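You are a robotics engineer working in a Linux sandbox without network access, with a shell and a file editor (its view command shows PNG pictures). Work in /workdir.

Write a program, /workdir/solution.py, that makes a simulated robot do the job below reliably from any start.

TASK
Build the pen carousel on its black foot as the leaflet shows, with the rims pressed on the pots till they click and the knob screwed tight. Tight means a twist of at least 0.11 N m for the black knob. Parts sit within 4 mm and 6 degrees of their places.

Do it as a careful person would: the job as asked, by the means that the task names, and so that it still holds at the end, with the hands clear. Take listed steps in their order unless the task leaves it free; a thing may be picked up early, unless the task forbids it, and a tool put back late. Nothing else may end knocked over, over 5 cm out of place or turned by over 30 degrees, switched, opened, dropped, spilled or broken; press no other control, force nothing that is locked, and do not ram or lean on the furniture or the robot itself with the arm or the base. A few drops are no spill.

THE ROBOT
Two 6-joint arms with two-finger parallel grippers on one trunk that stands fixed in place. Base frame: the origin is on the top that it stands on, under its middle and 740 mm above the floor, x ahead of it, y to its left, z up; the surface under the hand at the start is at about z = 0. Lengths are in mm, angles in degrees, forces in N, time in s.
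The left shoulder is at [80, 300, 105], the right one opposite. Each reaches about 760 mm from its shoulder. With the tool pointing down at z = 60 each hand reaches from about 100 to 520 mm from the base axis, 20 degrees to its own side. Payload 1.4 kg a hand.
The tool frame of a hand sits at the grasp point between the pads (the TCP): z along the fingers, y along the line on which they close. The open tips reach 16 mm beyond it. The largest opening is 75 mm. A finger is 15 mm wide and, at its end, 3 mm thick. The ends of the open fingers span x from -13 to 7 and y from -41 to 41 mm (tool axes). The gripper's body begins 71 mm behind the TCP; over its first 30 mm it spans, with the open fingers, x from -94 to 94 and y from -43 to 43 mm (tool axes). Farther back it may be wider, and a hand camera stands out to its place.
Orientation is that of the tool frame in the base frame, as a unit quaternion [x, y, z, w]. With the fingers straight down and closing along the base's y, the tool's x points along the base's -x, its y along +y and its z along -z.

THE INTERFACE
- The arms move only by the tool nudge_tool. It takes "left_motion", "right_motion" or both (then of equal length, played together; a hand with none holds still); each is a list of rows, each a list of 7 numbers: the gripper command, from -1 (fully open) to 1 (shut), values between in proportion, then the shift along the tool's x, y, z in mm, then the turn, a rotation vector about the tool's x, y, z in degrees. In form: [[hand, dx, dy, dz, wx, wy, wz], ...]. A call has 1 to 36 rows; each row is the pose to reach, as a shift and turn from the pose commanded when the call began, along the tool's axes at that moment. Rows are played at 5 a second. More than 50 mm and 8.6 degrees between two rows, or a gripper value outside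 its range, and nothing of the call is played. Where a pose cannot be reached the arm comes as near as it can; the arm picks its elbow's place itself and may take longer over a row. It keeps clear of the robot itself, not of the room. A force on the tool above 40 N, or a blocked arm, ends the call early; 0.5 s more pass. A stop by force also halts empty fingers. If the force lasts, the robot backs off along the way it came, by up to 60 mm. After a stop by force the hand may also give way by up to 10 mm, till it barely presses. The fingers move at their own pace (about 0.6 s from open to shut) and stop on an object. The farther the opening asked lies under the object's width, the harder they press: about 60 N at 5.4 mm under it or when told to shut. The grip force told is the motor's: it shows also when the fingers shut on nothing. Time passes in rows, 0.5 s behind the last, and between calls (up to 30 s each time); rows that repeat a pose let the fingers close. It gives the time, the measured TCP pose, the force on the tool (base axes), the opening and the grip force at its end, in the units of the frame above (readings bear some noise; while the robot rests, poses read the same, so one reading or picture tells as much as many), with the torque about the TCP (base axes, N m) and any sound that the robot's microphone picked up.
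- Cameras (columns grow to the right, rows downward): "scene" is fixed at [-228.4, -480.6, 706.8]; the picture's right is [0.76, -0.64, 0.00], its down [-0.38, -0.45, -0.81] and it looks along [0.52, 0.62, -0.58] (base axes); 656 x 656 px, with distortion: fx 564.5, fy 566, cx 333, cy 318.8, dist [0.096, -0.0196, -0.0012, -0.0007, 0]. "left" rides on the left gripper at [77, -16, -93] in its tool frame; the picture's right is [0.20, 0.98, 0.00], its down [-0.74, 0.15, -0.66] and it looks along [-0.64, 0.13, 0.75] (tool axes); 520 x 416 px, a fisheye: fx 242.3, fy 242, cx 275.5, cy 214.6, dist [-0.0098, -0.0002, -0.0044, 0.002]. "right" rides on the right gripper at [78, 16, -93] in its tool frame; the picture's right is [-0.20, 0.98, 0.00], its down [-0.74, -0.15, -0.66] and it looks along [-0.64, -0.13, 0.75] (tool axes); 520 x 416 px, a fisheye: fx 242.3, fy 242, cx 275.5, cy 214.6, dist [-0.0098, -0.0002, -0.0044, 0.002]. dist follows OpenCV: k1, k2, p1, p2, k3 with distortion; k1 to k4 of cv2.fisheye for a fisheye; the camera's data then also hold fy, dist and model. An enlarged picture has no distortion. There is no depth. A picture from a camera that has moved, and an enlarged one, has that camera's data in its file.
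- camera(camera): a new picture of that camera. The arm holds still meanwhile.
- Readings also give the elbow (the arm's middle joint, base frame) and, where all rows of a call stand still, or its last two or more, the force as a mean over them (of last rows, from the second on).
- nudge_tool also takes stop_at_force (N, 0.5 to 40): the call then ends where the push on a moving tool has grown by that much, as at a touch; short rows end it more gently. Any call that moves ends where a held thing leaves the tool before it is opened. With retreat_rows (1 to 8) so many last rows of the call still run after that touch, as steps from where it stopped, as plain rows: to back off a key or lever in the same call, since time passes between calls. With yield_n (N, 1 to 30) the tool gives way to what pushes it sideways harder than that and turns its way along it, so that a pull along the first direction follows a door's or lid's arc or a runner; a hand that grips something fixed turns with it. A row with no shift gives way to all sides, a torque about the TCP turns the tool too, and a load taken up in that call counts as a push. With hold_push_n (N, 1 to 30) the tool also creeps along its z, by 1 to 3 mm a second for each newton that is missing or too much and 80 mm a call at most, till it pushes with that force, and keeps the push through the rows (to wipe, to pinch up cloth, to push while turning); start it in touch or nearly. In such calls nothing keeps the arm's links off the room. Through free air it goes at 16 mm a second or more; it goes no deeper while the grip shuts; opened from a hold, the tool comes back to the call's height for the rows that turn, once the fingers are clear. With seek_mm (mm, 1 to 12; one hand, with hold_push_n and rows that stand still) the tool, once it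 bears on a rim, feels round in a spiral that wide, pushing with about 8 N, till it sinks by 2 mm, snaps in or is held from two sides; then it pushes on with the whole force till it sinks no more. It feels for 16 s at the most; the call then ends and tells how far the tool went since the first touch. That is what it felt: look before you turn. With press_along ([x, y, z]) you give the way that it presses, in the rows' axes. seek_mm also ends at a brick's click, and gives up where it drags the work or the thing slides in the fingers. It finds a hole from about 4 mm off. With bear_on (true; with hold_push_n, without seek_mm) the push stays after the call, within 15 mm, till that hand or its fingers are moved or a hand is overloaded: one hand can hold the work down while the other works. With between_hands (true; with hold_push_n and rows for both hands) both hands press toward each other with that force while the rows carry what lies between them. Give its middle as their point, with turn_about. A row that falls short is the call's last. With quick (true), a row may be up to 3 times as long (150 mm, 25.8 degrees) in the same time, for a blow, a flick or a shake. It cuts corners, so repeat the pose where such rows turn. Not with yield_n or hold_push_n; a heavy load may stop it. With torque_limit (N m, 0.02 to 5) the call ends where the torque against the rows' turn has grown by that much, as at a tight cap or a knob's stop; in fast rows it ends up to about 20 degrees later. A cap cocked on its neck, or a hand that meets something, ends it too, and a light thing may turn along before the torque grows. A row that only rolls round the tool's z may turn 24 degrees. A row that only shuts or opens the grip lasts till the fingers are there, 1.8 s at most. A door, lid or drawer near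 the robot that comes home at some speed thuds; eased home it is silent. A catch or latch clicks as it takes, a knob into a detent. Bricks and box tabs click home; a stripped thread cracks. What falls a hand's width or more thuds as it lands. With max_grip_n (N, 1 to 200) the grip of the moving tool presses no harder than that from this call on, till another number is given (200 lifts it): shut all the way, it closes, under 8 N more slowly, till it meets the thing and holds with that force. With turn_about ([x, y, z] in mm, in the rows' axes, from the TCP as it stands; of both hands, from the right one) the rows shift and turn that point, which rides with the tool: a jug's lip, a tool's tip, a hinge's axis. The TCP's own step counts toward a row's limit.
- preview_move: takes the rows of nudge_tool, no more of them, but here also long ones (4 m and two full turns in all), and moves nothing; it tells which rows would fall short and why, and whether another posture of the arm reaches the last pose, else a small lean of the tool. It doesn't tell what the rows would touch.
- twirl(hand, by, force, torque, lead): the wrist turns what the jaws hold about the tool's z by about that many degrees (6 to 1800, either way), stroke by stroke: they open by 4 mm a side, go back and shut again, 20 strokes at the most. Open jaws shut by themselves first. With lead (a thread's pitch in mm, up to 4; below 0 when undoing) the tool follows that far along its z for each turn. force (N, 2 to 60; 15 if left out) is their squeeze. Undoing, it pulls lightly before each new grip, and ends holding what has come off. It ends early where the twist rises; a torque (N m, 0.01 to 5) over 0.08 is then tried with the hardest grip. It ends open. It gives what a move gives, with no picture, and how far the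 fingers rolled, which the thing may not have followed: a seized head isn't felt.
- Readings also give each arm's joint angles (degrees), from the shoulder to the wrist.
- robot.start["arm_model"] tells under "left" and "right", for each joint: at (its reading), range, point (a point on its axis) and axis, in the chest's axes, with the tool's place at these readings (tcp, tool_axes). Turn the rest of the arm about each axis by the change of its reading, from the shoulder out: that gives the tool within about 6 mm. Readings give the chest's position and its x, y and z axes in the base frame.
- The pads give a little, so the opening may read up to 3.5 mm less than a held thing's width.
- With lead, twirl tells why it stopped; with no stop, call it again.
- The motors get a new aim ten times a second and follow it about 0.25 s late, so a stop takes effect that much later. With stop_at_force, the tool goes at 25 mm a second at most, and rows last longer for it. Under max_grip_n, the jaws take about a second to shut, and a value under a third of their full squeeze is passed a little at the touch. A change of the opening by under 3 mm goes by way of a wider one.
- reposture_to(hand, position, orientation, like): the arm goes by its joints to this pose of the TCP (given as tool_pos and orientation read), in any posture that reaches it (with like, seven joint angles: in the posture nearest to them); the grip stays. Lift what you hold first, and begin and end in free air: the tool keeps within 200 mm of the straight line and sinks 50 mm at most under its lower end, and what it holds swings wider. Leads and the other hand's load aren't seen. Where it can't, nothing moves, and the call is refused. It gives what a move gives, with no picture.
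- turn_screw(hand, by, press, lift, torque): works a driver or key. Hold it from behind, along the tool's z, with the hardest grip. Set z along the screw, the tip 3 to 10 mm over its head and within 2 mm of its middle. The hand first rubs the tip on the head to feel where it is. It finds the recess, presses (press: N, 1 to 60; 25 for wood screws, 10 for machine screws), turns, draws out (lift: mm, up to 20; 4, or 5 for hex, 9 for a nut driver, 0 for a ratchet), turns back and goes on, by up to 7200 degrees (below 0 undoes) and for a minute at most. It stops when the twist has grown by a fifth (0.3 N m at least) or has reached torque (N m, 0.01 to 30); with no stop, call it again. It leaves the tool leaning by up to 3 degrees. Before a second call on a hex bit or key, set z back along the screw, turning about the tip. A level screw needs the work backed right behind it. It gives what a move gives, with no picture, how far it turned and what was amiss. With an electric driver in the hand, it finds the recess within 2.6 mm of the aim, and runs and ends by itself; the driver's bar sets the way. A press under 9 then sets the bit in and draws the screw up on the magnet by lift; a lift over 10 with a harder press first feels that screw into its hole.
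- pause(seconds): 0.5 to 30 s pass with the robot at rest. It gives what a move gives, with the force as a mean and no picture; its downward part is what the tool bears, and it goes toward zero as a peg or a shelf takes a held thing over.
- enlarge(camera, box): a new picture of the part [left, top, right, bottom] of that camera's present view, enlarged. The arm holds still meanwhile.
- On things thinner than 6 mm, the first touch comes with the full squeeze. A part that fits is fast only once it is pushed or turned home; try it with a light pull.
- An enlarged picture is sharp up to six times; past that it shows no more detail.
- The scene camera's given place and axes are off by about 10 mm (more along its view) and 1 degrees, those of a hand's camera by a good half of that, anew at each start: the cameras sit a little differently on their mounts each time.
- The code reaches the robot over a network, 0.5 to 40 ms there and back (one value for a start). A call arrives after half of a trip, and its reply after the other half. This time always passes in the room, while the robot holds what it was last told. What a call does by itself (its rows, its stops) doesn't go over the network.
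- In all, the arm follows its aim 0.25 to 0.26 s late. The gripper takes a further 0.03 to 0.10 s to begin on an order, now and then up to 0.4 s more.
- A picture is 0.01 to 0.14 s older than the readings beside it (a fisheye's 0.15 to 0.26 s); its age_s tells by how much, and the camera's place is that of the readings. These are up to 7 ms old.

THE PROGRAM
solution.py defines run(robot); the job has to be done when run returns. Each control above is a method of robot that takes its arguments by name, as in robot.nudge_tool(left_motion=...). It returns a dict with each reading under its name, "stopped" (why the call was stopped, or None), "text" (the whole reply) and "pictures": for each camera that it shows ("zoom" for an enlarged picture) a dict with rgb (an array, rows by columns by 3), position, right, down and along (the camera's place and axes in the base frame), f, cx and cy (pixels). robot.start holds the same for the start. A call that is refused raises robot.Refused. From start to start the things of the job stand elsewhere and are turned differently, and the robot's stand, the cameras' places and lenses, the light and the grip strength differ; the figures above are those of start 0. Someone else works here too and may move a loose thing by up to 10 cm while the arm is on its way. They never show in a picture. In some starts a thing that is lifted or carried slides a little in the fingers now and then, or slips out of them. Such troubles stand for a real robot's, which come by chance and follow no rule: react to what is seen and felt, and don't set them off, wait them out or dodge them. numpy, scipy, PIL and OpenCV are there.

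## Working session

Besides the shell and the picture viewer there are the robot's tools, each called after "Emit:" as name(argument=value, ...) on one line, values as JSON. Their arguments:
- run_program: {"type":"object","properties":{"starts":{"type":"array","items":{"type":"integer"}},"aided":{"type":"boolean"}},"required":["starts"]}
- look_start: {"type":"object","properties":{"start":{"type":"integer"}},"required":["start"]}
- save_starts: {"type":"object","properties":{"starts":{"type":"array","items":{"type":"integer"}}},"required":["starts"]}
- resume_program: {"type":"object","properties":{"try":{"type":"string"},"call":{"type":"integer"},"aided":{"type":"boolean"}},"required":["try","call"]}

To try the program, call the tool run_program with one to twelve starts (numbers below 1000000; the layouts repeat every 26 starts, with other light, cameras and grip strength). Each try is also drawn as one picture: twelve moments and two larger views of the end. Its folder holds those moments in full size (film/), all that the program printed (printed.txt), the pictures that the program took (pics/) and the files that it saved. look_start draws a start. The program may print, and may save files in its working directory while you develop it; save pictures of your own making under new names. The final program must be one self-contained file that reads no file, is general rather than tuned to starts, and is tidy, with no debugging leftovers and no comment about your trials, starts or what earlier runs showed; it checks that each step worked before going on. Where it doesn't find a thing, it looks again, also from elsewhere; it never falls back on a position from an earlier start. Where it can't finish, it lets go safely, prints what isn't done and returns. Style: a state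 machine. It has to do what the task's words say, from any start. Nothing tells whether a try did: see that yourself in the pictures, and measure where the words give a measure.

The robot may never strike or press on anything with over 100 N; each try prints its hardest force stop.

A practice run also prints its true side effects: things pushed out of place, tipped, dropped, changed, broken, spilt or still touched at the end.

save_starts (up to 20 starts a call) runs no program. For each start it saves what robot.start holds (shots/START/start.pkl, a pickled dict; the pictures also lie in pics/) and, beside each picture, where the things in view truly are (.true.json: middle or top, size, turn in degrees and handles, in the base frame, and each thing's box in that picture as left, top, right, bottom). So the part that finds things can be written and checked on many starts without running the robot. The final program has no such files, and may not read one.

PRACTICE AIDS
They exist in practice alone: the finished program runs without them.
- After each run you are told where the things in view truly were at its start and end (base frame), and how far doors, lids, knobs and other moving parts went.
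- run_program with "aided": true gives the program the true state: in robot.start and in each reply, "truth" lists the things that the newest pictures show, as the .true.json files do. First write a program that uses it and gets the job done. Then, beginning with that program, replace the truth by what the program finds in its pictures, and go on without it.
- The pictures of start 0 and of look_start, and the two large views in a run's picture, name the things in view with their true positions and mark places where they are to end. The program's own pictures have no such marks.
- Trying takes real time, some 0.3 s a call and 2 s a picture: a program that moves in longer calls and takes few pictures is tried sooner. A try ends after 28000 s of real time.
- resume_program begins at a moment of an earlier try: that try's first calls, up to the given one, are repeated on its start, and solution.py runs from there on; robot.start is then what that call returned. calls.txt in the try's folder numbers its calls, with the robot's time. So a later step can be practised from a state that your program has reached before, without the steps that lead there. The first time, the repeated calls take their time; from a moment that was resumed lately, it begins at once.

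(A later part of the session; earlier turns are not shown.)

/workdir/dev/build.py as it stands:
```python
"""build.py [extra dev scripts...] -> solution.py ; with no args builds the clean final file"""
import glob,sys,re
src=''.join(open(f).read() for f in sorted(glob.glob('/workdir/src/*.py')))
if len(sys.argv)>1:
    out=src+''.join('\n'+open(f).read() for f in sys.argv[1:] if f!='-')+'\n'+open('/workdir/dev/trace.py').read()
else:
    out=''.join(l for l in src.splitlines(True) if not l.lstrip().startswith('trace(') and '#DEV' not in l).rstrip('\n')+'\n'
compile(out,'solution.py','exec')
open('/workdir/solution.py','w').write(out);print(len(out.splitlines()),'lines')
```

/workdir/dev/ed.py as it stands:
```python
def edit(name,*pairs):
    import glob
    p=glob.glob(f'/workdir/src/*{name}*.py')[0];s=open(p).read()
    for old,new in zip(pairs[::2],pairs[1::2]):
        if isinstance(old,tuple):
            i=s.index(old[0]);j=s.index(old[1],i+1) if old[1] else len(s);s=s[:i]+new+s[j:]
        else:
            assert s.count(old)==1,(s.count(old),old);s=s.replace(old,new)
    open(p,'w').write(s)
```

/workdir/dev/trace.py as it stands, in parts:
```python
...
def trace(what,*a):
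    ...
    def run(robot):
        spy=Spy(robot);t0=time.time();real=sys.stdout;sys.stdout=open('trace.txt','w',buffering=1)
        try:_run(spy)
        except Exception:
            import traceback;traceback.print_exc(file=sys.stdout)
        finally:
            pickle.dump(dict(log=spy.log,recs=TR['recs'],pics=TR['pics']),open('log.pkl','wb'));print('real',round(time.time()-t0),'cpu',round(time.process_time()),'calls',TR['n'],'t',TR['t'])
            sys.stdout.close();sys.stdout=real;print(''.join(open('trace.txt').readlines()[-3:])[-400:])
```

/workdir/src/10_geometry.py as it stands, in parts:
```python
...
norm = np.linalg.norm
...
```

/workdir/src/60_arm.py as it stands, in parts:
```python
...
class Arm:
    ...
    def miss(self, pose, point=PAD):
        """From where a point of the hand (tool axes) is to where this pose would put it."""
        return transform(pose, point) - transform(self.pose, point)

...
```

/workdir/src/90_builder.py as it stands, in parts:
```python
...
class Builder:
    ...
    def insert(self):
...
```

Emit:
run_program(starts=[104,105,106,107,108,109,110,111,112,113])

```text
start 104: the program ran to its end; ended at 1012 s after 599 calls; force stops 0; side effects: none; picture: runs/044_start104/film.png
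truly, at the start (base frame, mm): blue bearing ring middle [442.0, 318.0, 6.0], turned -170.0 degrees; wooden turntable middle [310.0, 420.0, 19.0], turned -90.0 degrees; long silver sleeve middle [439.0, 423.0, 31.0], turned -17.0 degrees; red clip dish middle [123.0, 133.0, 8.0], turned 106.0 degrees; brass collar middle [462.0, 267.0, 13.0], turned -63.0 degrees; small pen pot middle [235.0, -54.0, 43.0], turned -7.0 degrees; small pen pot middle [314.0, 85.0, 43.0], turned -82.0 degrees; small pen pot middle [416.0, 164.0, 43.0], turned -150.0 degrees; black knob middle [184.0, 291.0, 13.0], turned -152.0 degrees; black pot rim middle [143.0, 21.0, 6.0], turned -146.0 degrees; black pot rim middle [351.0, -3.0, 6.0], turned 98.0 degrees; black pot rim middle [455.0, 6.0, 6.0], turned 81.0 degrees; yellow foam core middle [365.0, -190.0, 7.0], turned -90.0 degrees; carousel foot middle [300.0, 220.0, 84.0], turned -90.0 degrees; white sole plate middle [445.0, -190.0, 9.0], turned -90.0 degrees; eraser shell middle [285.0, -190.0, 10.0], turned -90.0 degrees
truly, at the end (base frame, mm): wooden turntable middle [300.0, 221.0, 47.0], turned -91.0 degrees; long silver sleeve middle [300.0, 221.0, 97.0], turned -83.0 degrees; red clip dish middle [300.0, 220.0, 136.0], turned 120.0 degrees; brass collar middle [300.0, 221.0, 145.0], turned -33.0 degrees; small pen pot middle [356.0, 221.0, 77.0], turned 52.0 degrees; small pen pot middle [272.0, 173.0, 77.0], turned -65.0 degrees; small pen pot middle [271.0, 270.0, 77.0], turned 180.0 degrees; black knob middle [300.0, 220.0, 172.0], turned -77.0 degrees; black pot rim middle [272.0, 173.0, 117.0], turned -147.0 degrees; black pot rim middle [271.0, 270.0, 117.0], turned 113.0 degrees; black pot rim middle [356.0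, 221.0, 117.0], turned 81.0 degrees; round magnet middle [210.0, -230.0, 6.0], turned 90.0 degrees; round magnet middle [210.0, -175.0, 6.0], turned 90.0 degrees; eraser shell middle [285.0, -190.0, 10.0], turned -90.0 degrees; round magnet middle [210.0, -120.0, 6.0], turned 90.0 degrees; carousel foot middle [300.0, 220.0, 84.0], turned -90.0 degrees
      [598] left+ collar seen 0.65 sup 0.88 col 0.97 sur 0.4 tw [-0.   0.2 -0.3 -0.  -0.   0. ] 
      [599] scene+ knob seen 1.00 sup 0.87 col 1.60 sur 0.7 tw [ 0.1 -0.1 -0.1 -0.3 -0.1  0. ] 
real 1906 cpu 192 calls 599 t 1010.9

start 105: the program ran to its end; ended at 964 s after 572 calls; force stops 0; side effects: none; picture: runs/044_start105/film.png
truly, at the start (base frame, mm): blue bearing ring middle [433.0, 175.0, 6.0], turned 102.0 degrees; wooden turntable middle [254.0, 313.0, 19.0], turned -95.0 degrees; long silver sleeve middle [453.0, 111.0, 31.0], turned -111.0 degrees; red clip dish middle [451.0, 288.0, 8.0], turned -145.0 degrees; brass collar middle [245.0, -25.0, 13.0], turned -125.0 degrees; small pen pot middle [161.0, 86.0, 43.0], turned 41.0 degrees; small pen pot middle [381.0, -1.0, 43.0], turned 79.0 degrees; small pen pot middle [470.0, 16.0, 43.0], turned 69.0 degrees; black knob middle [332.0, -98.0, 13.0], turned 86.0 degrees; black pot rim middle [131.0, -134.0, 6.0], turned 172.0 degrees; black pot rim middle [221.0, -101.0, 6.0], turned -72.0 degrees; black pot rim middle [474.0, -154.0, 6.0], turned 2.0 degrees; yellow foam core middle [365.0, -290.0, 7.0], turned -90.0 degrees; white sole plate middle [445.0, -290.0, 9.0], turned -90.0 degrees; grey felt pad middle [380.0, -182.0, 7.0], turned -90.0 degrees; eraser shell middle [285.0, -290.0, 10.0], turned -90.0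 degrees
truly, at the end (base frame, mm): wooden turntable middle [300.0, 120.0, 47.0], turned -96.0 degrees; long silver sleeve middle [300.0, 120.0, 97.0], turned -81.0 degrees; red clip dish middle [300.0, 120.0, 136.0], turned -160.0 degrees; brass collar middle [300.0, 120.0, 145.0], turned -96.0 degrees; small pen pot middle [276.0, 171.0, 77.0], turned 54.0 degrees; small pen pot middle [268.0, 76.0, 77.0], turned 93.0 degrees; small pen pot middle [355.0, 115.0, 77.0], turned 129.0 degrees; black knob middle [300.0, 120.0, 172.0], turned 116.0 degrees; black pot rim middle [268.0, 76.0, 117.0], turned -83.0 degrees; black pot rim middle [276.0, 171.0, 117.0], turned -13.0 degrees; black pot rim middle [355.0, 115.0, 117.0], turned 1.0 degrees; round magnet middle [210.0, -220.0, 6.0], turned 90.0 degrees; round magnet middle [210.0, -275.0, 6.0], turned 90.0 degrees; eraser shell middle [285.0, -290.0, 10.0], turned -90.0 degrees; round magnet middle [210.0, -330.0, 6.0], turned 90.0 degrees; grey felt pad middle [300.0, -182.0, 7.0], turned -90.0 degrees
      [571] scene+ collar seen 0.58 sup 0.95 col 0.94 sur 1.5 tw [ 0.3 -0.   0.2 -0.1 -0.2 -0. ] 
      [572] scene+ knob seen 1.00 sup 0.92 col 1.58 sur 0.3 tw [ 0.1 -0.1 -0.  -0.1 -0.1  0. ] 
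real 1836 cpu 144 calls 572 t 963.0

start 106: the program ran to its end; ended at 1183 s after 741 calls; force stops 0; side effects: none; picture: runs/044_start106/film.png
truly, at the start (base frame, mm): blue bearing ring middle [132.0, 227.0, 6.0], turned 74.0 degrees; wooden turntable middle [324.0, 304.0, 19.0], turned -98.0 degrees; long silver sleeve middle [273.0, -2.0, 31.0], turned -118.0 degrees; red clip dish middle [438.0, 137.0, 8.0], turned 91.0 degrees; brass collar middle [344.0, 12.0, 13.0], turned 11.0 degrees; small pen pot middle [455.0, -142.0, 43.0], turned 83.0 degrees; small pen pot middle [137.0, 126.0, 43.0], turned -108.0 degrees; small pen pot middle [452.0, -61.0, 43.0], turned -128.0 degrees; black knob middle [467.0, 57.0, 13.0], turned -46.0 degrees; black pot rim middle [96.0, 2.0, 6.0], turned -162.0 degrees; black pot rim middle [90.0, -117.0, 6.0], turned -5.0 degrees; black pot rim middle [240.0, -71.0, 6.0], turned -5.0 degrees; yellow foam core middle [365.0, -290.0, 7.0], turned -90.0 degrees; white sole plate middle [445.0, -290.0, 9.0], turned -90.0 degrees; grey felt pad middle [380.0, -182.0, 7.0], turned -90.0 degrees; eraser shell middle [285.0, -290.0, 10.0], turned -90.0 degrees
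truly, at the end (base frame, mm): wooden turntable middle [300.0, 120.0, 47.0], turned -99.0 degrees; long silver sleeve middle [300.0, 121.0, 97.0], turned -106.0 degrees; red clip dish middle [300.0, 121.0, 136.0], turned 104.0 degrees; brass collar middle [300.0, 121.0, 145.0], turned -33.0 degrees; small pen pot middle [354.0, 113.0, 77.0], turned 173.0 degrees; small pen pot middle [279.0, 171.0, 77.0], turned -108.0 degrees; small pen pot middle [265.0, 76.0, 77.0], turned -67.0 degrees; black knob middle [300.0, 120.0, 172.0], turned -90.0 degrees; black pot rim middle [265.0, 76.0, 117.0], turned 92.0 degrees; black pot rim middle [354.0, 113.0, 117.0], turned 70.0 degrees; black pot rim middle [279.0, 171.0, 117.0], turned 25.0 degrees; round magnet middle [210.0, -220.0, 6.0], turned 90.0 degrees; round magnet middle [210.0, -275.0, 6.0], turned 90.0 degrees; eraser shell middle [285.0, -290.0, 10.0], turned -90.0 degrees; round magnet middle [210.0, -330.0, 6.0], turned 90.0 degrees; grey felt pad middle [300.0, -182.0, 7.0], turned -90.0 degrees
      [740] scene+ collar seen 0.65 sup 0.90 col 0.94 sur 1.2 tw [ 0.1  0.2  0.2 -0.  -0.1  0. ] 
      [741] scene+ knob seen 1.00 sup 0.72 col 1.60 sur 0.2 tw [ 0.  -0.1 -0.1 -0.1  0.1 -0. ] 
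real 2294 cpu 177 calls 741 t 1181.2

start 107: the program ran to its end; ended at 993 s after 586 calls; force stops 0; side effects: none; picture: runs/044_start107/film.png
truly, at the start (base frame, mm): blue bearing ring middle [186.0, 131.0, 6.0], turned -103.0 degrees; wooden turntable middle [373.0, 414.0, 19.0], turned 168.0 degrees; long silver sleeve middle [475.0, 20.0, 31.0], turned 85.0 degrees; red clip dish middle [457.0, 196.0, 8.0], turned -162.0 degrees; brass collar middle [228.0, 323.0, 13.0], turned -177.0 degrees; small pen pot middle [158.0, 423.0, 43.0], turned -4.0 degrees; small pen pot middle [294.0, 109.0, 43.0], turned -168.0 degrees; small pen pot middle [460.0, 109.0, 43.0], turned 144.0 degrees; black knob middle [139.0, 189.0, 13.0], turned 150.0 degrees; black pot rim middle [277.0, -7.0, 6.0], turned 91.0 degrees; black pot rim middle [74.0, 122.0, 6.0], turned -179.0 degrees; black pot rim middle [368.0, 22.0, 6.0], turned -105.0 degrees; carousel foot middle [300.0, 220.0, 84.0], turned -90.0 degrees; yellow foam core middle [365.0, -190.0, 7.0], turned -90.0 degrees; white sole plate middle [445.0, -190.0, 9.0], turned -90.0 degrees; eraser shell middle [285.0, -190.0, 10.0], turned -90.0 degrees
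truly, at the end (base frame, mm): wooden turntable middle [300.0, 220.0, 47.0], turned 168.0 degrees; long silver sleeve middle [300.0, 220.0, 97.0], turned 98.0 degrees; red clip dish middle [300.0, 220.0, 136.0], turned 153.0 degrees; brass collar middle [300.0, 220.0, 145.0], turned -133.0 degrees; small pen pot middle [352.0, 237.0, 77.0], turned -3.0 degrees; small pen pot middle [257.0, 257.0, 77.0], turned -155.0 degrees; small pen pot middle [288.0, 164.0, 77.0], turned 159.0 degrees; black knob middle [300.0, 220.0, 172.0], turned 151.0 degrees; black pot rim middle [288.0, 164.0, 117.0], turned 90.0 degrees; black pot rim middle [352.0, 237.0, 117.0], turned -135.0 degrees; black pot rim middle [257.0, 257.0, 117.0], turned -90.0 degrees; round magnet middle [210.0, -230.0, 6.0], turned 90.0 degrees; round magnet middle [210.0, -175.0, 6.0], turned 90.0 degrees; eraser shell middle [285.0, -190.0, 10.0], turned -90.0 degrees; round magnet middle [210.0, -120.0, 6.0], turned 90.0 degrees; carousel foot middle [300.0, 220.0, 84.0], turned -90.0 degrees
      [585] left+ collar seen 0.69 sup 0.93 col 0.95 sur 0.3 tw [ 0.6  0.2 -0.1  0.  -0.1  0.1] 
      [586] left+ knob seen 1.00 sup 0.82 col 1.60 sur 3.1 tw [-0.1 -0.4 -0.1  0.4 -0.3 -0.1] 
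real 1842 cpu 143 calls 586 t 992.3

start 108: the program ran to its end; ended at 1016 s after 612 calls; force stops 0; side effects: none; picture: runs/044_start108/film.png
truly, at the start (base frame, mm): blue bearing ring middle [342.0, 377.0, 6.0], turned 126.0 degrees; wooden turntable middle [637.0, 470.0, 19.0], turned 136.0 degrees; long silver sleeve middle [601.0, 339.0, 31.0], turned -126.0 degrees; red clip dish middle [566.0, 172.0, 8.0], turned 0.0 degrees; brass collar middle [383.0, 350.0, 13.0], turned 140.0 degrees; small pen pot middle [388.0, 245.0, 43.0], turned -68.0 degrees; small pen pot middle [451.0, 194.0, 43.0], turned 57.0 degrees; small pen pot middle [498.0, 113.0, 43.0], turned 67.0 degrees; black knob middle [394.0, 120.0, 13.0], turned 103.0 degrees; black pot rim middle [235.0, 337.0, 6.0], turned -132.0 degrees; black pot rim middle [436.0, 422.0, 6.0], turned 82.0 degrees; black pot rim middle [455.0, -18.0, 6.0], turned 175.0 degrees; leaflet middle [343.0, -336.0, 133.0], turned -135.0 degrees; carousel foot middle [509.0, 297.0, 84.0], turned -135.0 degrees; white sole plate middle [322.0, -95.0, 9.0], turned -135.0 degrees; grey felt pad middle [296.0, 83.0, 7.0], turned -135.0 degrees
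truly, at the end (base frame, mm): wooden turntable middle [509.0, 298.0, 47.0], turned 135.0 degrees; long silver sleeve middle [509.0, 297.0, 97.0], turned -68.0 degrees; red clip dish middle [509.0, 297.0, 136.0], turned -25.0 degrees; brass collar middle [509.0, 297.0, 145.0], turned 127.0 degrees; small pen pot middle [495.0, 351.0, 77.0], turned -84.0 degrees; small pen pot middle [562.0, 284.0, 77.0], turned 71.0 degrees; small pen pot middle [470.0, 258.0, 77.0], turned 96.0 degrees; black knob middle [509.0, 297.0, 172.0], turned 132.0 degrees; black pot rim middle [470.0, 258.0, 117.0], turned -147.0 degrees; black pot rim middle [495.0, 351.0, 117.0], turned 66.0 degrees; black pot rim middle [562.0, 284.0, 117.0], turned -155.0 degrees; leaflet middle [343.0, -336.0, 133.0], turned -135.0 degrees; white sole plate middle [322.0, -95.0, 9.0], turned -135.0 degrees; yellow foam core middle [265.0, -39.0, 7.0], turned -135.0 degrees; round magnet middle [205.0, 120.0, 6.0], turned 45.0 degrees; eraser shell middle [209.0, 18.0, 10.0], turned -135.0 degrees
      [611] right+ collar seen 0.51 sup 0.56 col 1.44 sur 1.9 tw [-0.2  0.1  0.4 -0.1 -0.  -0. ] 
      [612] scene+ knob seen 1.00 sup 0.65 col 1.60 sur 0.3 tw [-0.  -0.2  0.  -0.1 -0.1 -0. ] 
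real 1859 cpu 129 calls 612 t 1014.4

start 109: the program ran to its end; ended at 1074 s after 637 calls; force stops 0; side effects: none; picture: runs/044_start109/film.png
truly, at the start (base frame, mm): blue bearing ring middle [194.0, 124.0, 6.0], turned -131.0 degrees; wooden turntable middle [255.0, 314.0, 19.0], turned -113.0 degrees; long silver sleeve middle [362.0, -8.0, 31.0], turned -151.0 degrees; red clip dish middle [412.0, 128.0, 8.0], turned 97.0 degrees; brass collar middle [245.0, 8.0, 13.0], turned 21.0 degrees; small pen pot middle [121.0, 60.0, 43.0], turned 167.0 degrees; small pen pot middle [47.0, -119.0, 43.0], turned 27.0 degrees; small pen pot middle [458.0, 301.0, 43.0], turned -80.0 degrees; black knob middle [303.0, -30.0, 13.0], turned -27.0 degrees; black pot rim middle [478.0, -170.0, 6.0], turned -130.0 degrees; black pot rim middle [267.0, -108.0, 6.0], turned 79.0 degrees; black pot rim middle [457.0, 47.0, 6.0], turned -103.0 degrees; yellow foam core middle [365.0, -290.0, 7.0], turned -90.0 degrees; white sole plate middle [445.0, -290.0, 9.0], turned -90.0 degrees; grey felt pad middle [380.0, -182.0, 7.0], turned -90.0 degrees; eraser shell middle [285.0, -290.0, 10.0], turned -90.0 degrees
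truly, at the end (base frame, mm): wooden turntable middle [300.0, 120.0, 47.0], turned -114.0 degrees; long silver sleeve middle [300.0, 120.0, 97.0], turned 163.0 degrees; red clip dish middle [300.0, 120.0, 136.0], turned 127.0 degrees; brass collar middle [300.0, 120.0, 145.0], turned 5.0 degrees; small pen pot middle [294.0, 176.0, 77.0], turned 167.0 degrees; small pen pot middle [350.0, 97.0, 77.0], turned 147.0 degrees; small pen pot middle [254.0, 87.0, 77.0], turned -65.0 degrees; black knob middle [300.0, 120.0, 172.0], turned -12.0 degrees; black pot rim middle [350.0, 97.0, 117.0], turned -10.0 degrees; black pot rim middle [254.0, 87.0, 117.0], turned 94.0 degrees; black pot rim middle [294.0, 176.0, 117.0], turned -163.0 degrees; round magnet middle [210.0, -220.0, 6.0], turned 90.0 degrees; round magnet middle [210.0, -275.0, 6.0], turned 90.0 degrees; eraser shell middle [285.0, -290.0, 10.0], turned -90.0 degrees; grey felt pad middle [300.0, -182.0, 7.0], turned -90.0 degrees; round magnet middle [210.0, -330.0, 6.0], turned 90.0 degrees
      [636] scene+ collar seen 0.61 sup 0.88 col 1.02 sur 2.8 tw [ 0.4  0.2  0.3  0.  -0.1  0. ] 
      [637] scene+ knob seen 1.00 sup 0.78 col 1.60 sur 0.9 tw [ 0.1 -0.1 -0.1 -0.3  0.3 -0. ] 
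real 2136 cpu 198 calls 637 t 1072.7

start 110: the program ran to its end; ended at 1045 s after 600 calls; force stops 0; side effects: none; picture: runs/044_start110/film.png
truly, at the start (base frame, mm): blue bearing ring middle [135.0, 179.0, 6.0], turned -88.0 degrees; wooden turntable middle [335.0, 302.0, 19.0], turned -90.0 degrees; long silver sleeve middle [164.0, 284.0, 31.0], turned -84.0 degrees; red clip dish middle [413.0, 153.0, 8.0], turned 85.0 degrees; brass collar middle [238.0, -14.0, 13.0], turned -81.0 degrees; small pen pot middle [175.0, 63.0, 43.0], turned 48.0 degrees; small pen pot middle [331.0, -11.0, 43.0], turned 11.0 degrees; small pen pot middle [463.0, 67.0, 43.0], turned 155.0 degrees; black knob middle [180.0, -42.0, 13.0], turned 83.0 degrees; black pot rim middle [206.0, -116.0, 6.0], turned 65.0 degrees; black pot rim middle [358.0, -95.0, 6.0], turned 106.0 degrees; black pot rim middle [508.0, -162.0, 6.0], turned -4.0 degrees; yellow foam core middle [365.0, -290.0, 7.0], turned -90.0 degrees; white sole plate middle [445.0, -290.0, 9.0], turned -90.0 degrees; grey felt pad middle [380.0, -182.0, 7.0], turned -90.0 degrees; eraser shell middle [285.0, -290.0, 10.0], turned -90.0 degrees
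truly, at the end (base frame, mm): wooden turntable middle [300.0, 120.0, 47.0], turned -88.0 degrees; long silver sleeve middle [300.0, 121.0, 97.0], turned -99.0 degrees; red clip dish middle [300.0, 121.0, 136.0], turned 100.0 degrees; brass collar middle [300.0, 121.0, 145.0], turned 6.0 degrees; small pen pot middle [272.0, 72.0, 77.0], turned 23.0 degrees; small pen pot middle [271.0, 168.0, 77.0], turned 26.0 degrees; small pen pot middle [355.0, 122.0, 77.0], turned -160.0 degrees; black knob middle [300.0, 120.0, 172.0], turned 113.0 degrees; black pot rim middle [272.0, 72.0, 117.0], turned 95.0 degrees; black pot rim middle [271.0, 168.0, 117.0], turned 136.0 degrees; black pot rim middle [355.0, 122.0, 117.0], turned 11.0 degrees; round magnet middle [210.0, -220.0, 6.0], turned 90.0 degrees; round magnet middle [210.0, -275.0, 6.0], turned 90.0 degrees; eraser shell middle [285.0, -290.0, 10.0], turned -90.0 degrees; grey felt pad middle [300.0, -182.0, 7.0], turned -90.0 degrees; round magnet middle [210.0, -330.0, 6.0], turned 90.0 degrees
      [599] left+ collar seen 0.55 sup 0.84 col 1.15 sur 3.0 tw [-0.3 -0.7  0.5  0.2  0.5  0.1] 
      [600] right+ knob seen 1.00 sup 0.88 col 1.60 sur 5.6 tw [ 0.5 -0.1  0.2 -1.1 -0.3 -0. ] 
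real 1879 cpu 166 calls 600 t 1043.6

start 111: the program ran to its end; ended at 1033 s after 633 calls; force stops 0; side effects: none; picture: runs/044_start111/film.png
truly, at the start (base frame, mm): blue bearing ring middle [187.0, 137.0, 6.0], turned 13.0 degrees; wooden turntable middle [293.0, 303.0, 19.0], turned -85.0 degrees; long silver sleeve middle [399.0, 180.0, 31.0], turned 7.0 degrees; red clip dish middle [457.0, 57.0, 8.0], turned 160.0 degrees; brass collar middle [453.0, 262.0, 13.0], turned 136.0 degrees; small pen pot middle [238.0, -20.0, 43.0], turned -65.0 degrees; small pen pot middle [160.0, 95.0, 43.0], turned 4.0 degrees; small pen pot middle [428.0, -28.0, 43.0], turned 0.0 degrees; black knob middle [162.0, -23.0, 13.0], turned -81.0 degrees; black pot rim middle [142.0, -94.0, 6.0], turned -168.0 degrees; black pot rim middle [327.0, -108.0, 6.0], turned 89.0 degrees; black pot rim middle [344.0, -31.0, 6.0], turned -89.0 degrees; yellow foam core middle [365.0, -290.0, 7.0], turned -90.0 degrees; white sole plate middle [445.0, -290.0, 9.0], turned -90.0 degrees; grey felt pad middle [380.0, -182.0, 7.0], turned -90.0 degrees; eraser shell middle [285.0, -290.0, 10.0], turned -90.0 degrees
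truly, at the end (base frame, mm): wooden turntable middle [300.0, 120.0, 47.0], turned -83.0 degrees; long silver sleeve middle [300.0, 120.0, 97.0], turned 22.0 degrees; red clip dish middle [300.0, 121.0, 136.0], turned 159.0 degrees; brass collar middle [300.0, 120.0, 145.0], turned 106.0 degrees; small pen pot middle [278.0, 70.0, 77.0], turned -66.0 degrees; small pen pot middle [267.0, 165.0, 77.0], turned 35.0 degrees; small pen pot middle [355.0, 127.0, 77.0], turned -31.0 degrees; black knob middle [300.0, 120.0, 172.0], turned -36.0 degrees; black pot rim middle [355.0, 127.0, 117.0], turned -124.0 degrees; black pot rim middle [278.0, 70.0, 117.0], turned 117.0 degrees; black pot rim middle [267.0, 165.0, 117.0], turned -85.0 degrees; round magnet middle [210.0, -275.0, 6.0], turned 90.0 degrees; round magnet middle [210.0, -220.0, 6.0], turned 90.0 degrees; eraser shell middle [285.0, -290.0, 10.0], turned -90.0 degrees; round magnet middle [210.0, -330.0, 6.0], turned 90.0 degrees; grey felt pad middle [300.0, -182.0, 7.0], turned -90.0 degrees
      [632] left+ collar seen 0.64 sup 0.85 col 1.06 sur 1.1 tw [ 0.6  0.6  0.2 -0.3  0.   0.2] 
      [633] scene+ knob seen 1.00 sup 0.72 col 1.59 sur 0.8 tw [ 0.2 -0.2 -0.1 -0.1 -0.3  0. ] 
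real 1936 cpu 163 calls 633 t 1031.7

start 112: the program ran to its end; ended at 1014 s after 609 calls; force stops 0; side effects: none; picture: runs/044_start112/film.png
truly, at the start (base frame, mm): blue bearing ring middle [112.0, 221.0, 6.0], turned -2.0 degrees; wooden turntable middle [386.0, 328.0, 19.0], turned -170.0 degrees; long silver sleeve middle [122.0, 145.0, 31.0], turned 10.0 degrees; red clip dish middle [427.0, 148.0, 8.0], turned -95.0 degrees; brass collar middle [214.0, 245.0, 13.0], turned 33.0 degrees; small pen pot middle [154.0, -88.0, 43.0], turned 30.0 degrees; small pen pot middle [544.0, -144.0, 43.0], turned -137.0 degrees; small pen pot middle [467.0, -7.0, 43.0], turned -94.0 degrees; black knob middle [439.0, 79.0, 13.0], turned -33.0 degrees; black pot rim middle [130.0, 47.0, 6.0], turned -75.0 degrees; black pot rim middle [337.0, -13.0, 6.0], turned 63.0 degrees; black pot rim middle [377.0, -106.0, 6.0], turned 72.0 degrees; yellow foam core middle [365.0, -290.0, 7.0], turned -90.0 degrees; white sole plate middle [445.0, -290.0, 9.0], turned -90.0 degrees; grey felt pad middle [380.0, -182.0, 7.0], turned -90.0 degrees; eraser shell middle [285.0, -290.0, 10.0], turned -90.0 degrees
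truly, at the end (base frame, mm): wooden turntable middle [300.0, 120.0, 47.0], turned -174.0 degrees; long silver sleeve middle [300.0, 121.0, 97.0], turned -8.0 degrees; red clip dish middle [300.0, 121.0, 136.0], turned -81.0 degrees; brass collar middle [300.0, 121.0, 145.0], turned -8.0 degrees; small pen pot middle [306.0, 65.0, 77.0], turned 75.0 degrees; small pen pot middle [344.0, 153.0, 77.0], turned -167.0 degrees; small pen pot middle [249.0, 142.0, 77.0], turned -126.0 degrees; black knob middle [300.0, 120.0, 172.0], turned 11.0 degrees; black pot rim middle [306.0, 65.0, 117.0], turned -45.0 degrees; black pot rim middle [249.0, 142.0, 117.0], turned 62.0 degrees; black pot rim middle [344.0, 153.0, 117.0], turned 117.0 degrees; round magnet middle [210.0, -220.0, 6.0], turned 90.0 degrees; round magnet middle [210.0, -275.0, 6.0], turned 90.0 degrees; eraser shell middle [285.0, -290.0, 10.0], turned -90.0 degrees; round magnet middle [210.0, -330.0, 6.0], turned 90.0 degrees; grey felt pad middle [300.0, -182.0, 7.0], turned -90.0 degrees
      [608] left+ collar seen 0.60 sup 0.78 col 1.03 sur 1.0 tw [ 0.4 -0.   0.4 -0.1 -0.   0. ] 
      [609] scene+ knob seen 1.00 sup 0.79 col 1.60 sur 0.9 tw [ 0.1 -0.1 -0.1 -0.4 -0.1  0. ] 
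real 1936 cpu 153 calls 609 t 1013.0

start 113: the program ran to its end; ended at 1025 s after 609 calls; force stops 0; side effects: none; picture: runs/044_start113/film.png
truly, at the start (base frame, mm): blue bearing ring middle [361.0, 263.0, 6.0], turned 3.0 degrees; wooden turntable middle [221.0, 299.0, 19.0], turned -96.0 degrees; long silver sleeve middle [377.0, 212.0, 31.0], turned 11.0 degrees; red clip dish middle [75.0, 113.0, 8.0], turned -125.0 degrees; brass collar middle [455.0, -139.0, 13.0], turned -63.0 degrees; small pen pot middle [164.0, 61.0, 43.0], turned 1.0 degrees; small pen pot middle [420.0, 107.0, 43.0], turned 101.0 degrees; small pen pot middle [295.0, 7.0, 43.0], turned -139.0 degrees; black knob middle [348.0, -91.0, 13.0], turned -37.0 degrees; black pot rim middle [246.0, -93.0, 6.0], turned 93.0 degrees; black pot rim middle [134.0, -31.0, 6.0], turned -59.0 degrees; black pot rim middle [411.0, 16.0, 6.0], turned 78.0 degrees; yellow foam core middle [365.0, -290.0, 7.0], turned -90.0 degrees; white sole plate middle [445.0, -290.0, 9.0], turned -90.0 degrees; eraser shell middle [285.0, -290.0, 10.0], turned -90.0 degrees; grey felt pad middle [380.0, -182.0, 7.0], turned -90.0 degrees
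truly, at the end (base frame, mm): wooden turntable middle [300.0, 121.0, 47.0], turned 142.0 degrees; long silver sleeve middle [300.0, 120.0, 97.0], turned 10.0 degrees; red clip dish middle [300.0, 120.0, 136.0], turned -170.0 degrees; brass collar middle [300.0, 120.0, 145.0], turned -33.0 degrees; small pen pot middle [280.0, 172.0, 77.0], turned 16.0 degrees; small pen pot middle [355.0, 113.0, 77.0], turned 160.0 degrees; small pen pot middle [266.0, 77.0, 77.0], turned -139.0 degrees; black knob middle [300.0, 120.0, 172.0], turned -22.0 degrees; black pot rim middle [280.0, 172.0, 117.0], turned 122.0 degrees; black pot rim middle [266.0, 77.0, 117.0], turned -74.0 degrees; black pot rim middle [355.0, 113.0, 117.0], turned 48.0 degrees; round magnet middle [210.0, -220.0, 6.0], turned 90.0 degrees; round magnet middle [210.0, -275.0, 6.0], turned 90.0 degrees; round magnet middle [210.0, -330.0, 6.0], turned 90.0 degrees; eraser shell middle [285.0, -290.0, 10.0], turned -90.0 degrees; grey felt pad middle [300.0, -182.0, 7.0], turned -90.0 degrees
      [608] left+ collar seen 0.53 sup 0.84 col 1.10 sur 3.0 tw [-0.  -0.2  0.8 -0.  -0.2 -0. ] 
      [609] scene+ knob seen 1.00 sup 0.77 col 1.60 sur 0.3 tw [ 0.  -0.1 -0.1 -0.   0.1  0. ] 
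real 2066 cpu 158 calls 609 t 1024.0
```

```bash
cd /workdir && cat > dev/sum.sh <<'EOF'
#!/bin/bash
for d in /workdir/runs/$1_start*; do echo "== ${d##*start} snaps $(grep -c 'snap' $d/trace.txt) thud $(grep -c 'thud' $d/trace.txt) crack $(grep -c crack $d/trace.txt) aside $(grep ' PLAN ' $d/trace.txt | grep -c ' 0\. *\] ')  tw $(grep ' step ' $d/trace.txt | awk '{printf "%s ", $5*100}')"; grep -E 'Setback|Not done|Not sure|Traceback|Error|refused' $d/trace.txt | cut -c1-160; done
EOF
chmod +x dev/sum.sh; dev/sum.sh 044; cat runs/044_start*/trace.txt | grep '!! call' | sed 's/call [0-9]*//' | sed 's/[0-9.]\+/N/g' | sort | uniq -c | sort -rn | cut -c1-250 | head -20
```

```text
== 104 snaps 3 thud 0 crack 0 aside 0  tw -5 -2 2 0 2 8 0 10 2 4 18 25 50 
== 105 snaps 3 thud 0 crack 0 aside 0  tw 6 5 10 5 7 10 6 7 15 29 35 43 
Setback: the pot hasn't gone in
== 106 snaps 3 thud 0 crack 0 aside 2  tw 8 7 9 6 13 18 16 8 22 37 38 43 
Setback: the collar meets something on its way down
== 107 snaps 3 thud 0 crack 0 aside 1  tw 5 5 9 8 9 11 14 13 16 14 18 28 37 45 
== 108 snaps 3 thud 0 crack 0 aside 2  tw 8 8 9 6 14 9 11 13 8 13 17 18 42 46 
== 109 snaps 3 thud 0 crack 0 aside 1  tw 5 1 2 3 6 7 7 20 16 15 21 26 41 50 
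== 110 snaps 3 thud 0 crack 0 aside 2  tw 2 13 9 10 10 23 41 48 
Setback: the collar has slipped out of the fingers
== 111 snaps 3 thud 0 crack 0 aside 1  tw 8 7 5 6 8 6 9 12 23 33 31 32 
Setback: the rim is no longer where it was
== 112 snaps 3 thud 0 crack 0 aside 2  tw 3 0 4 4 3 8 8 1 5 11 28 29 30 25 32 
Setback: the sleeve meets something on its way down
Setback: the sleeve meets something on its way down
== 113 snaps 3 thud 0 crack 0 aside 1  tw 0 5 2 3 8 6 10 10 13 8 28 36 39 43 
     30    !!  None ['heard: snap']
     12    !!  stopped in row N (left hand): the torque grew by the amount asked; the commanded pose is now the measured one ['stopped in row N (left hand): the torque grew by the amount asked; the commanded pose is now the measured one']
      1    !!  stopped in row N (right hand): the held thing left the tool; the commanded pose is now the measured one ['stopped in row N (right hand): the held thing left the tool; the commanded pose is now the measured one']
      1    !!  None ["left hand out of reach, approached as far as the arm can: row N (row N: the arm would meet the robot's body; short by N mm and N degrees)"]
```

View /workdir/runs/044_start106/film.png

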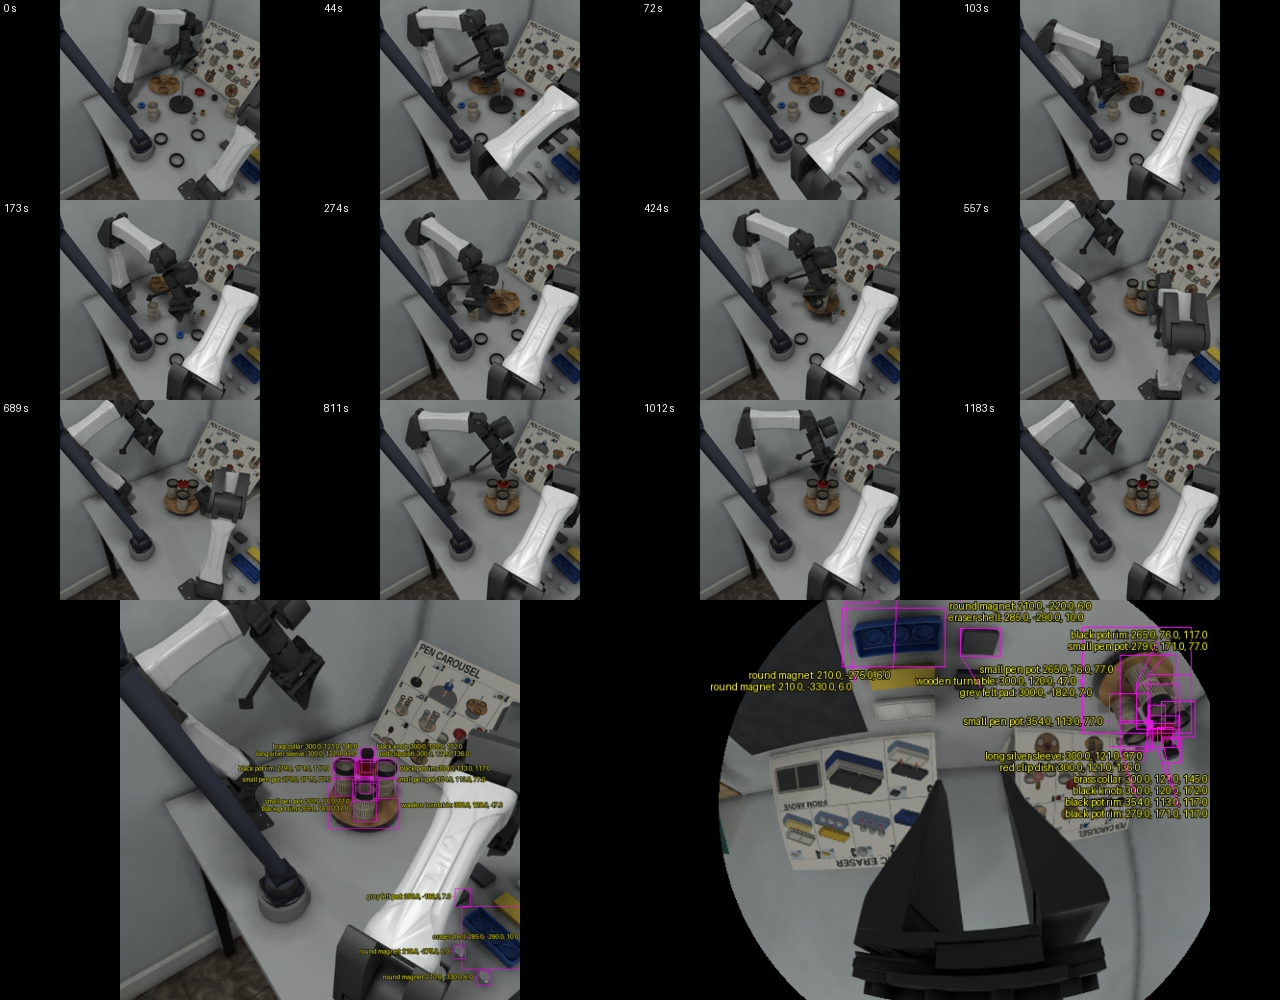

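```bash
cd /workdir && for s in 105 106 112; do echo "=== $s"; grep -v '^      \[' runs/044_start$s/trace.txt | grep -B16 -A22 -m1 Setback | cut -c1-170; done
```

```text
=== 105
  #106 t=162 travel left [-64.77 236.22 108.07   4.77  20.    -0.  ] [2]
     settle 0 [-0.46  1.01 -0.87] 0.5
  #108 t=164 settled [-0.46  1.01 -0.87]
#108 t=164 STATE GRIP
     settle 0 [ 1.21  0.95 -0.36] 0.2
     settle 1 [-0.32  0.47 -0.48] 0.4
  #111 t=169 settled [-0.32  0.47 -0.48]
  #111 t=169 pad [ 0.32 -0.47 76.49]
#113 t=174 STATE CARRY
  #114 t=174 travel left [-30.87 253.23 136.25 -14.13  20.13  -0.34] [7, 21, 9]
#117 t=183 STATE LINE_UP
#121 t=183 STATE INSERT
  #122 t=187 down 0 1 [-0.17  0.1  -0.44] [ 0.2  1.1 -0.7]
  #124 t=187 off [ 0.96 -0.08  6.27] 0.3454198874567588
  #124 t=187 off [ 0.96 -0.08  6.27] 0.3454198874567588
  #125 t=187 off [0.43 0.35 6.13] 0.3851548071633659
Setback: the pot hasn't gone in
#125 t=187 STATE RECOVER
#126 t=190 STATE CARRY
  #127 t=190 travel left [-30.87 253.19 129.76 -14.13  20.08  -0.25] [1]
#128 t=192 STATE LINE_UP
#132 t=192 STATE INSERT
  #133 t=196 down 0 1 [ 0.96  0.19 -0.73] [-0.2  0.4  0.7]
  #135 t=196 off [-0.92 -0.11  0.2 ] 0.1405577647633351
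#135 t=196 STATE RELEASE
#137 t=199 STATE CHECK
#138 t=199 STATE PLAN
  #138 t=199 PLAN pot [381.1   -1.14] -> [266.76  76.    33.64] right 30 225 240 0 None 0.0 0.3
  #138 t=199 travel left [ -1.46 175.   245.    -0.    35.    -0.  ] [21]
#139 t=205 STATE APPROACH
  #139 t=205 travel right [ 42.94 438.8  125.     2.06  30.    -0.  ] [33]
  #142 t=209 travel right [ 42.95 439.1  108.25   2.05  30.    -0.  ] [2]
     settle 0 [ 0.14 -0.32  3.66] 0.5
  #144 t=212 settled [ 0.14 -0.32  3.66]
#144 t=212 STATE GRIP
     settle 0 [-0.73  0.56 -2.29] 0.2
     settle 1 [-0.62 -0.11 -0.92] 0.3
  #147 t=216 settled [-0.62 -0.11 -0.92]
  #147 t=216 pad [ 0.61  0.11 76.92]
=== 106
#492 t=701 STATE LINE_UP
     settle 0 [-0.95 -0.5  -0.56] 1.2
     settle 1 [0.98 1.14 0.53] 0.6
     settle 2 [ 0.73 -0.92 -0.51] 1.1
     settle 3 [1.57 1.12 0.63] 0.6
  #499 t=708 settled [0.94 0.99 0.4 ]
     settle 0 [0.73 1.38 0.27] 0.8
     settle 1 [-0.09 -0.83 -0.85] 1.2
     settle 2 [ 0.46  0.55 -0.1 ] 0.9
     settle 3 [ 0.46  0.38 -0.32] 1.0
  #505 t=714 settled [ 0.46  0.38 -0.32]
#505 t=714 STATE INSERT
  #506 t=716 down 0 18.0 [ 0.29 -0.11 -8.05] [ 0.5 -0.4  1.7]
  #507 t=719 down 1 18.0 [ 0.32 -0.12 -7.79] [-0.8 -1.1  0.5]
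  #509 t=726 down 2 18.0 [-0.59 -0.42 -7.68] [-1.1 -1.7  1.5]
  #511 t=733 down 3 18.0 [-0.09 -0.21 -7.12] [-0.3 -2.1 -1.1]
Setback: the collar meets something on its way down
#511 t=733 STATE RECOVER
#512 t=735 STATE CARRY
  #513 t=735 travel right [ 60.39 482.69 201.74  -0.39  36.27   0.13] [1]
#514 t=737 STATE LINE_UP
     settle 0 [ 1.3  -0.38 -6.95] 0.3
     settle 1 [0.56 0.22 3.24] 0.5
     settle 2 [-0.11 -0.76 -0.2 ] 0.1
     settle 3 [ 0.45 -0.92  0.03] 0.1
  #521 t=744 settled [1.69 0.98 0.98]
     settle 0 [1.15 1.25 0.8 ] 0.3
     settle 1 [0.38 1.38 0.74] 0.3
     settle 2 [0.78 0.57 0.13] 0.1
     settle 3 [0.   0.93 0.02] 0.2
  #528 t=751 settled [ 0.23  0.19 -0.18]
#528 t=751 STATE INSERT
  #529 t=754 down 0 18.0 [ 0.19 -0.24 -7.55] [ 1.3 -0.4  2.1]
  #530 t=756 down 1 18.0 [-0.2  -1.18 -7.14] [ 1.1 -1.   1.1]
  #532 t=763 down 2 18.0 [-0.03 -0.43 -1.09] [ 0.3 -0.9  0.3]
  #534 t=763 off [-0.31 -0.54  1.19] 3.2460226702946864
  #535 t=766 down 0 1 [-0.53  0.36 -0.65] [0.5 1.4 0. ]
#535 t=766 STATE RELEASE
#537 t=769 STATE CHECK
=== 112
     settle 1 [-0.28 -0.72 -1.09] 0.1
  #336 t=498 settled [-0.28 -0.72 -1.09]
  #336 t=498 pad [ 0.28  0.72 57.09]
#338 t=503 STATE CARRY
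  #339 t=503 travel right [ 60.79 483.38 239.49  14.21  41.94   0.77] [19, 14]
#341 t=510 STATE LINE_UP
     settle 0 [ 0.73  0.75 -4.27] 1.3
     settle 1 [0.64 0.74 0.74] 0.2
     settle 2 [0.35 0.92 0.76] 0.3
     settle 3 [1.   0.57 0.71] 0.3
  #348 t=517 settled [0.19 1.12 0.78]
     settle 0 [-0.5   1.66  2.15] 0.6
     settle 1 [-0.55 -0.32  1.18] 0.3
  #352 t=519 settled [-0.55 -0.32  1.18]
#352 t=519 STATE INSERT
  #353 t=523 down 0 84.0 [0.23 0.79 6.04] [ 1.2  0.2 -0.4]
Setback: the sleeve meets something on its way down
#353 t=523 STATE RECOVER
#355 t=526 STATE CARRY
  #356 t=526 travel right [ 60.8  485.42 239.04  14.2   40.17   0.31] [1]
#357 t=528 STATE LINE_UP
#360 t=528 STATE INSERT
  #361 t=533 down 0 84.0 [0.46 0.84 5.56] [0.8 0.7 0.1]
Setback: the sleeve meets something on its way down
#361 t=533 STATE RECOVER
#363 t=536 STATE CARRY
  #364 t=536 travel right [ 60.81 485.37 239.05  14.19  40.05   0.32] [1]
#366 t=539 STATE LINE_UP
     settle 0 [ 0.7   0.68 -3.54] 0.3
     settle 1 [ 0.28 -0.24  3.52] 0.4
     settle 2 [0.59 0.49 0.86] 0.4
     settle 3 [0.31 0.13 0.67] 0.3
  #372 t=545 settled [0.31 0.13 0.67]
#375 t=545 STATE INSERT
  #376 t=549 down 0 84.0 [0.24 0.46 2.94] [1.8 1.1 0.5]
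  #378 t=549 off [-0.49 -0.81 -3.74] 2.198919095065097
  #379 t=553 down 0 1 [ 0.21 -0.29 -0.48] [1.3 1.2 0.6]
#379 t=553 STATE RELEASE
#381 t=558 STATE CHECK
```

```bash
cd /workdir && cat > /tmp/e4.py <<'EOF'
import sys; sys.path.insert(0,'/workdir/dev')
from ed import edit
edit('builder','''        if not played or norm(miss) > 5.5:
''','''        if not played or math.hypot(*miss[:2], min(miss[2], 0)) > 5.5:
''')
EOF
python3 /tmp/e4.py; grep -l "robot's body" runs/044*/trace.txt | while read f; do echo $f; grep -v '^      \[' $f | grep -B6 -A6 "robot's body" | cut -c1-200; done; sed -i 's/readlines()\[-3:\])\[-400:\]/readlines()[-1:])[-400:]/' dev/trace.py; python3 dev/build.py -
```

```text
runs/044_start112/trace.txt
#47 t=71 STATE APPROACH
  #47 t=71 travel left [-50.38  99.58  44.    50.38 -12.    -0.  ] [12, 30]
  #51 t=76 travel left [-51.7   99.12  44.04  51.7  -12.    -0.  ] [2]
     settle 0 [-1.82  0.23  0.48] 0.1
  #53 t=79 settled [-1.82  0.23  0.48]
#53 t=79 STATE GRIP
   !! call 54 None ["left hand out of reach, approached as far as the arm can: row 5 (row 5: the arm would meet the robot's body; short by 5.0 mm and 0.0 degrees)"]
     settle 0 [-3.41  1.63 -8.43] 0.2
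     settle 1 [-0.11  0.05  0.45] 0.3
  #57 t=83 settled [-0.11  0.05  0.45]
  #57 t=83 pad [ 4.11 -0.03 11.55]
#59 t=88 STATE CARRY
  #60 t=88 travel left [-62.99 313.56  24.99  47.99 -12.05   0.31] [7, 20, 14]
2662 lines
```

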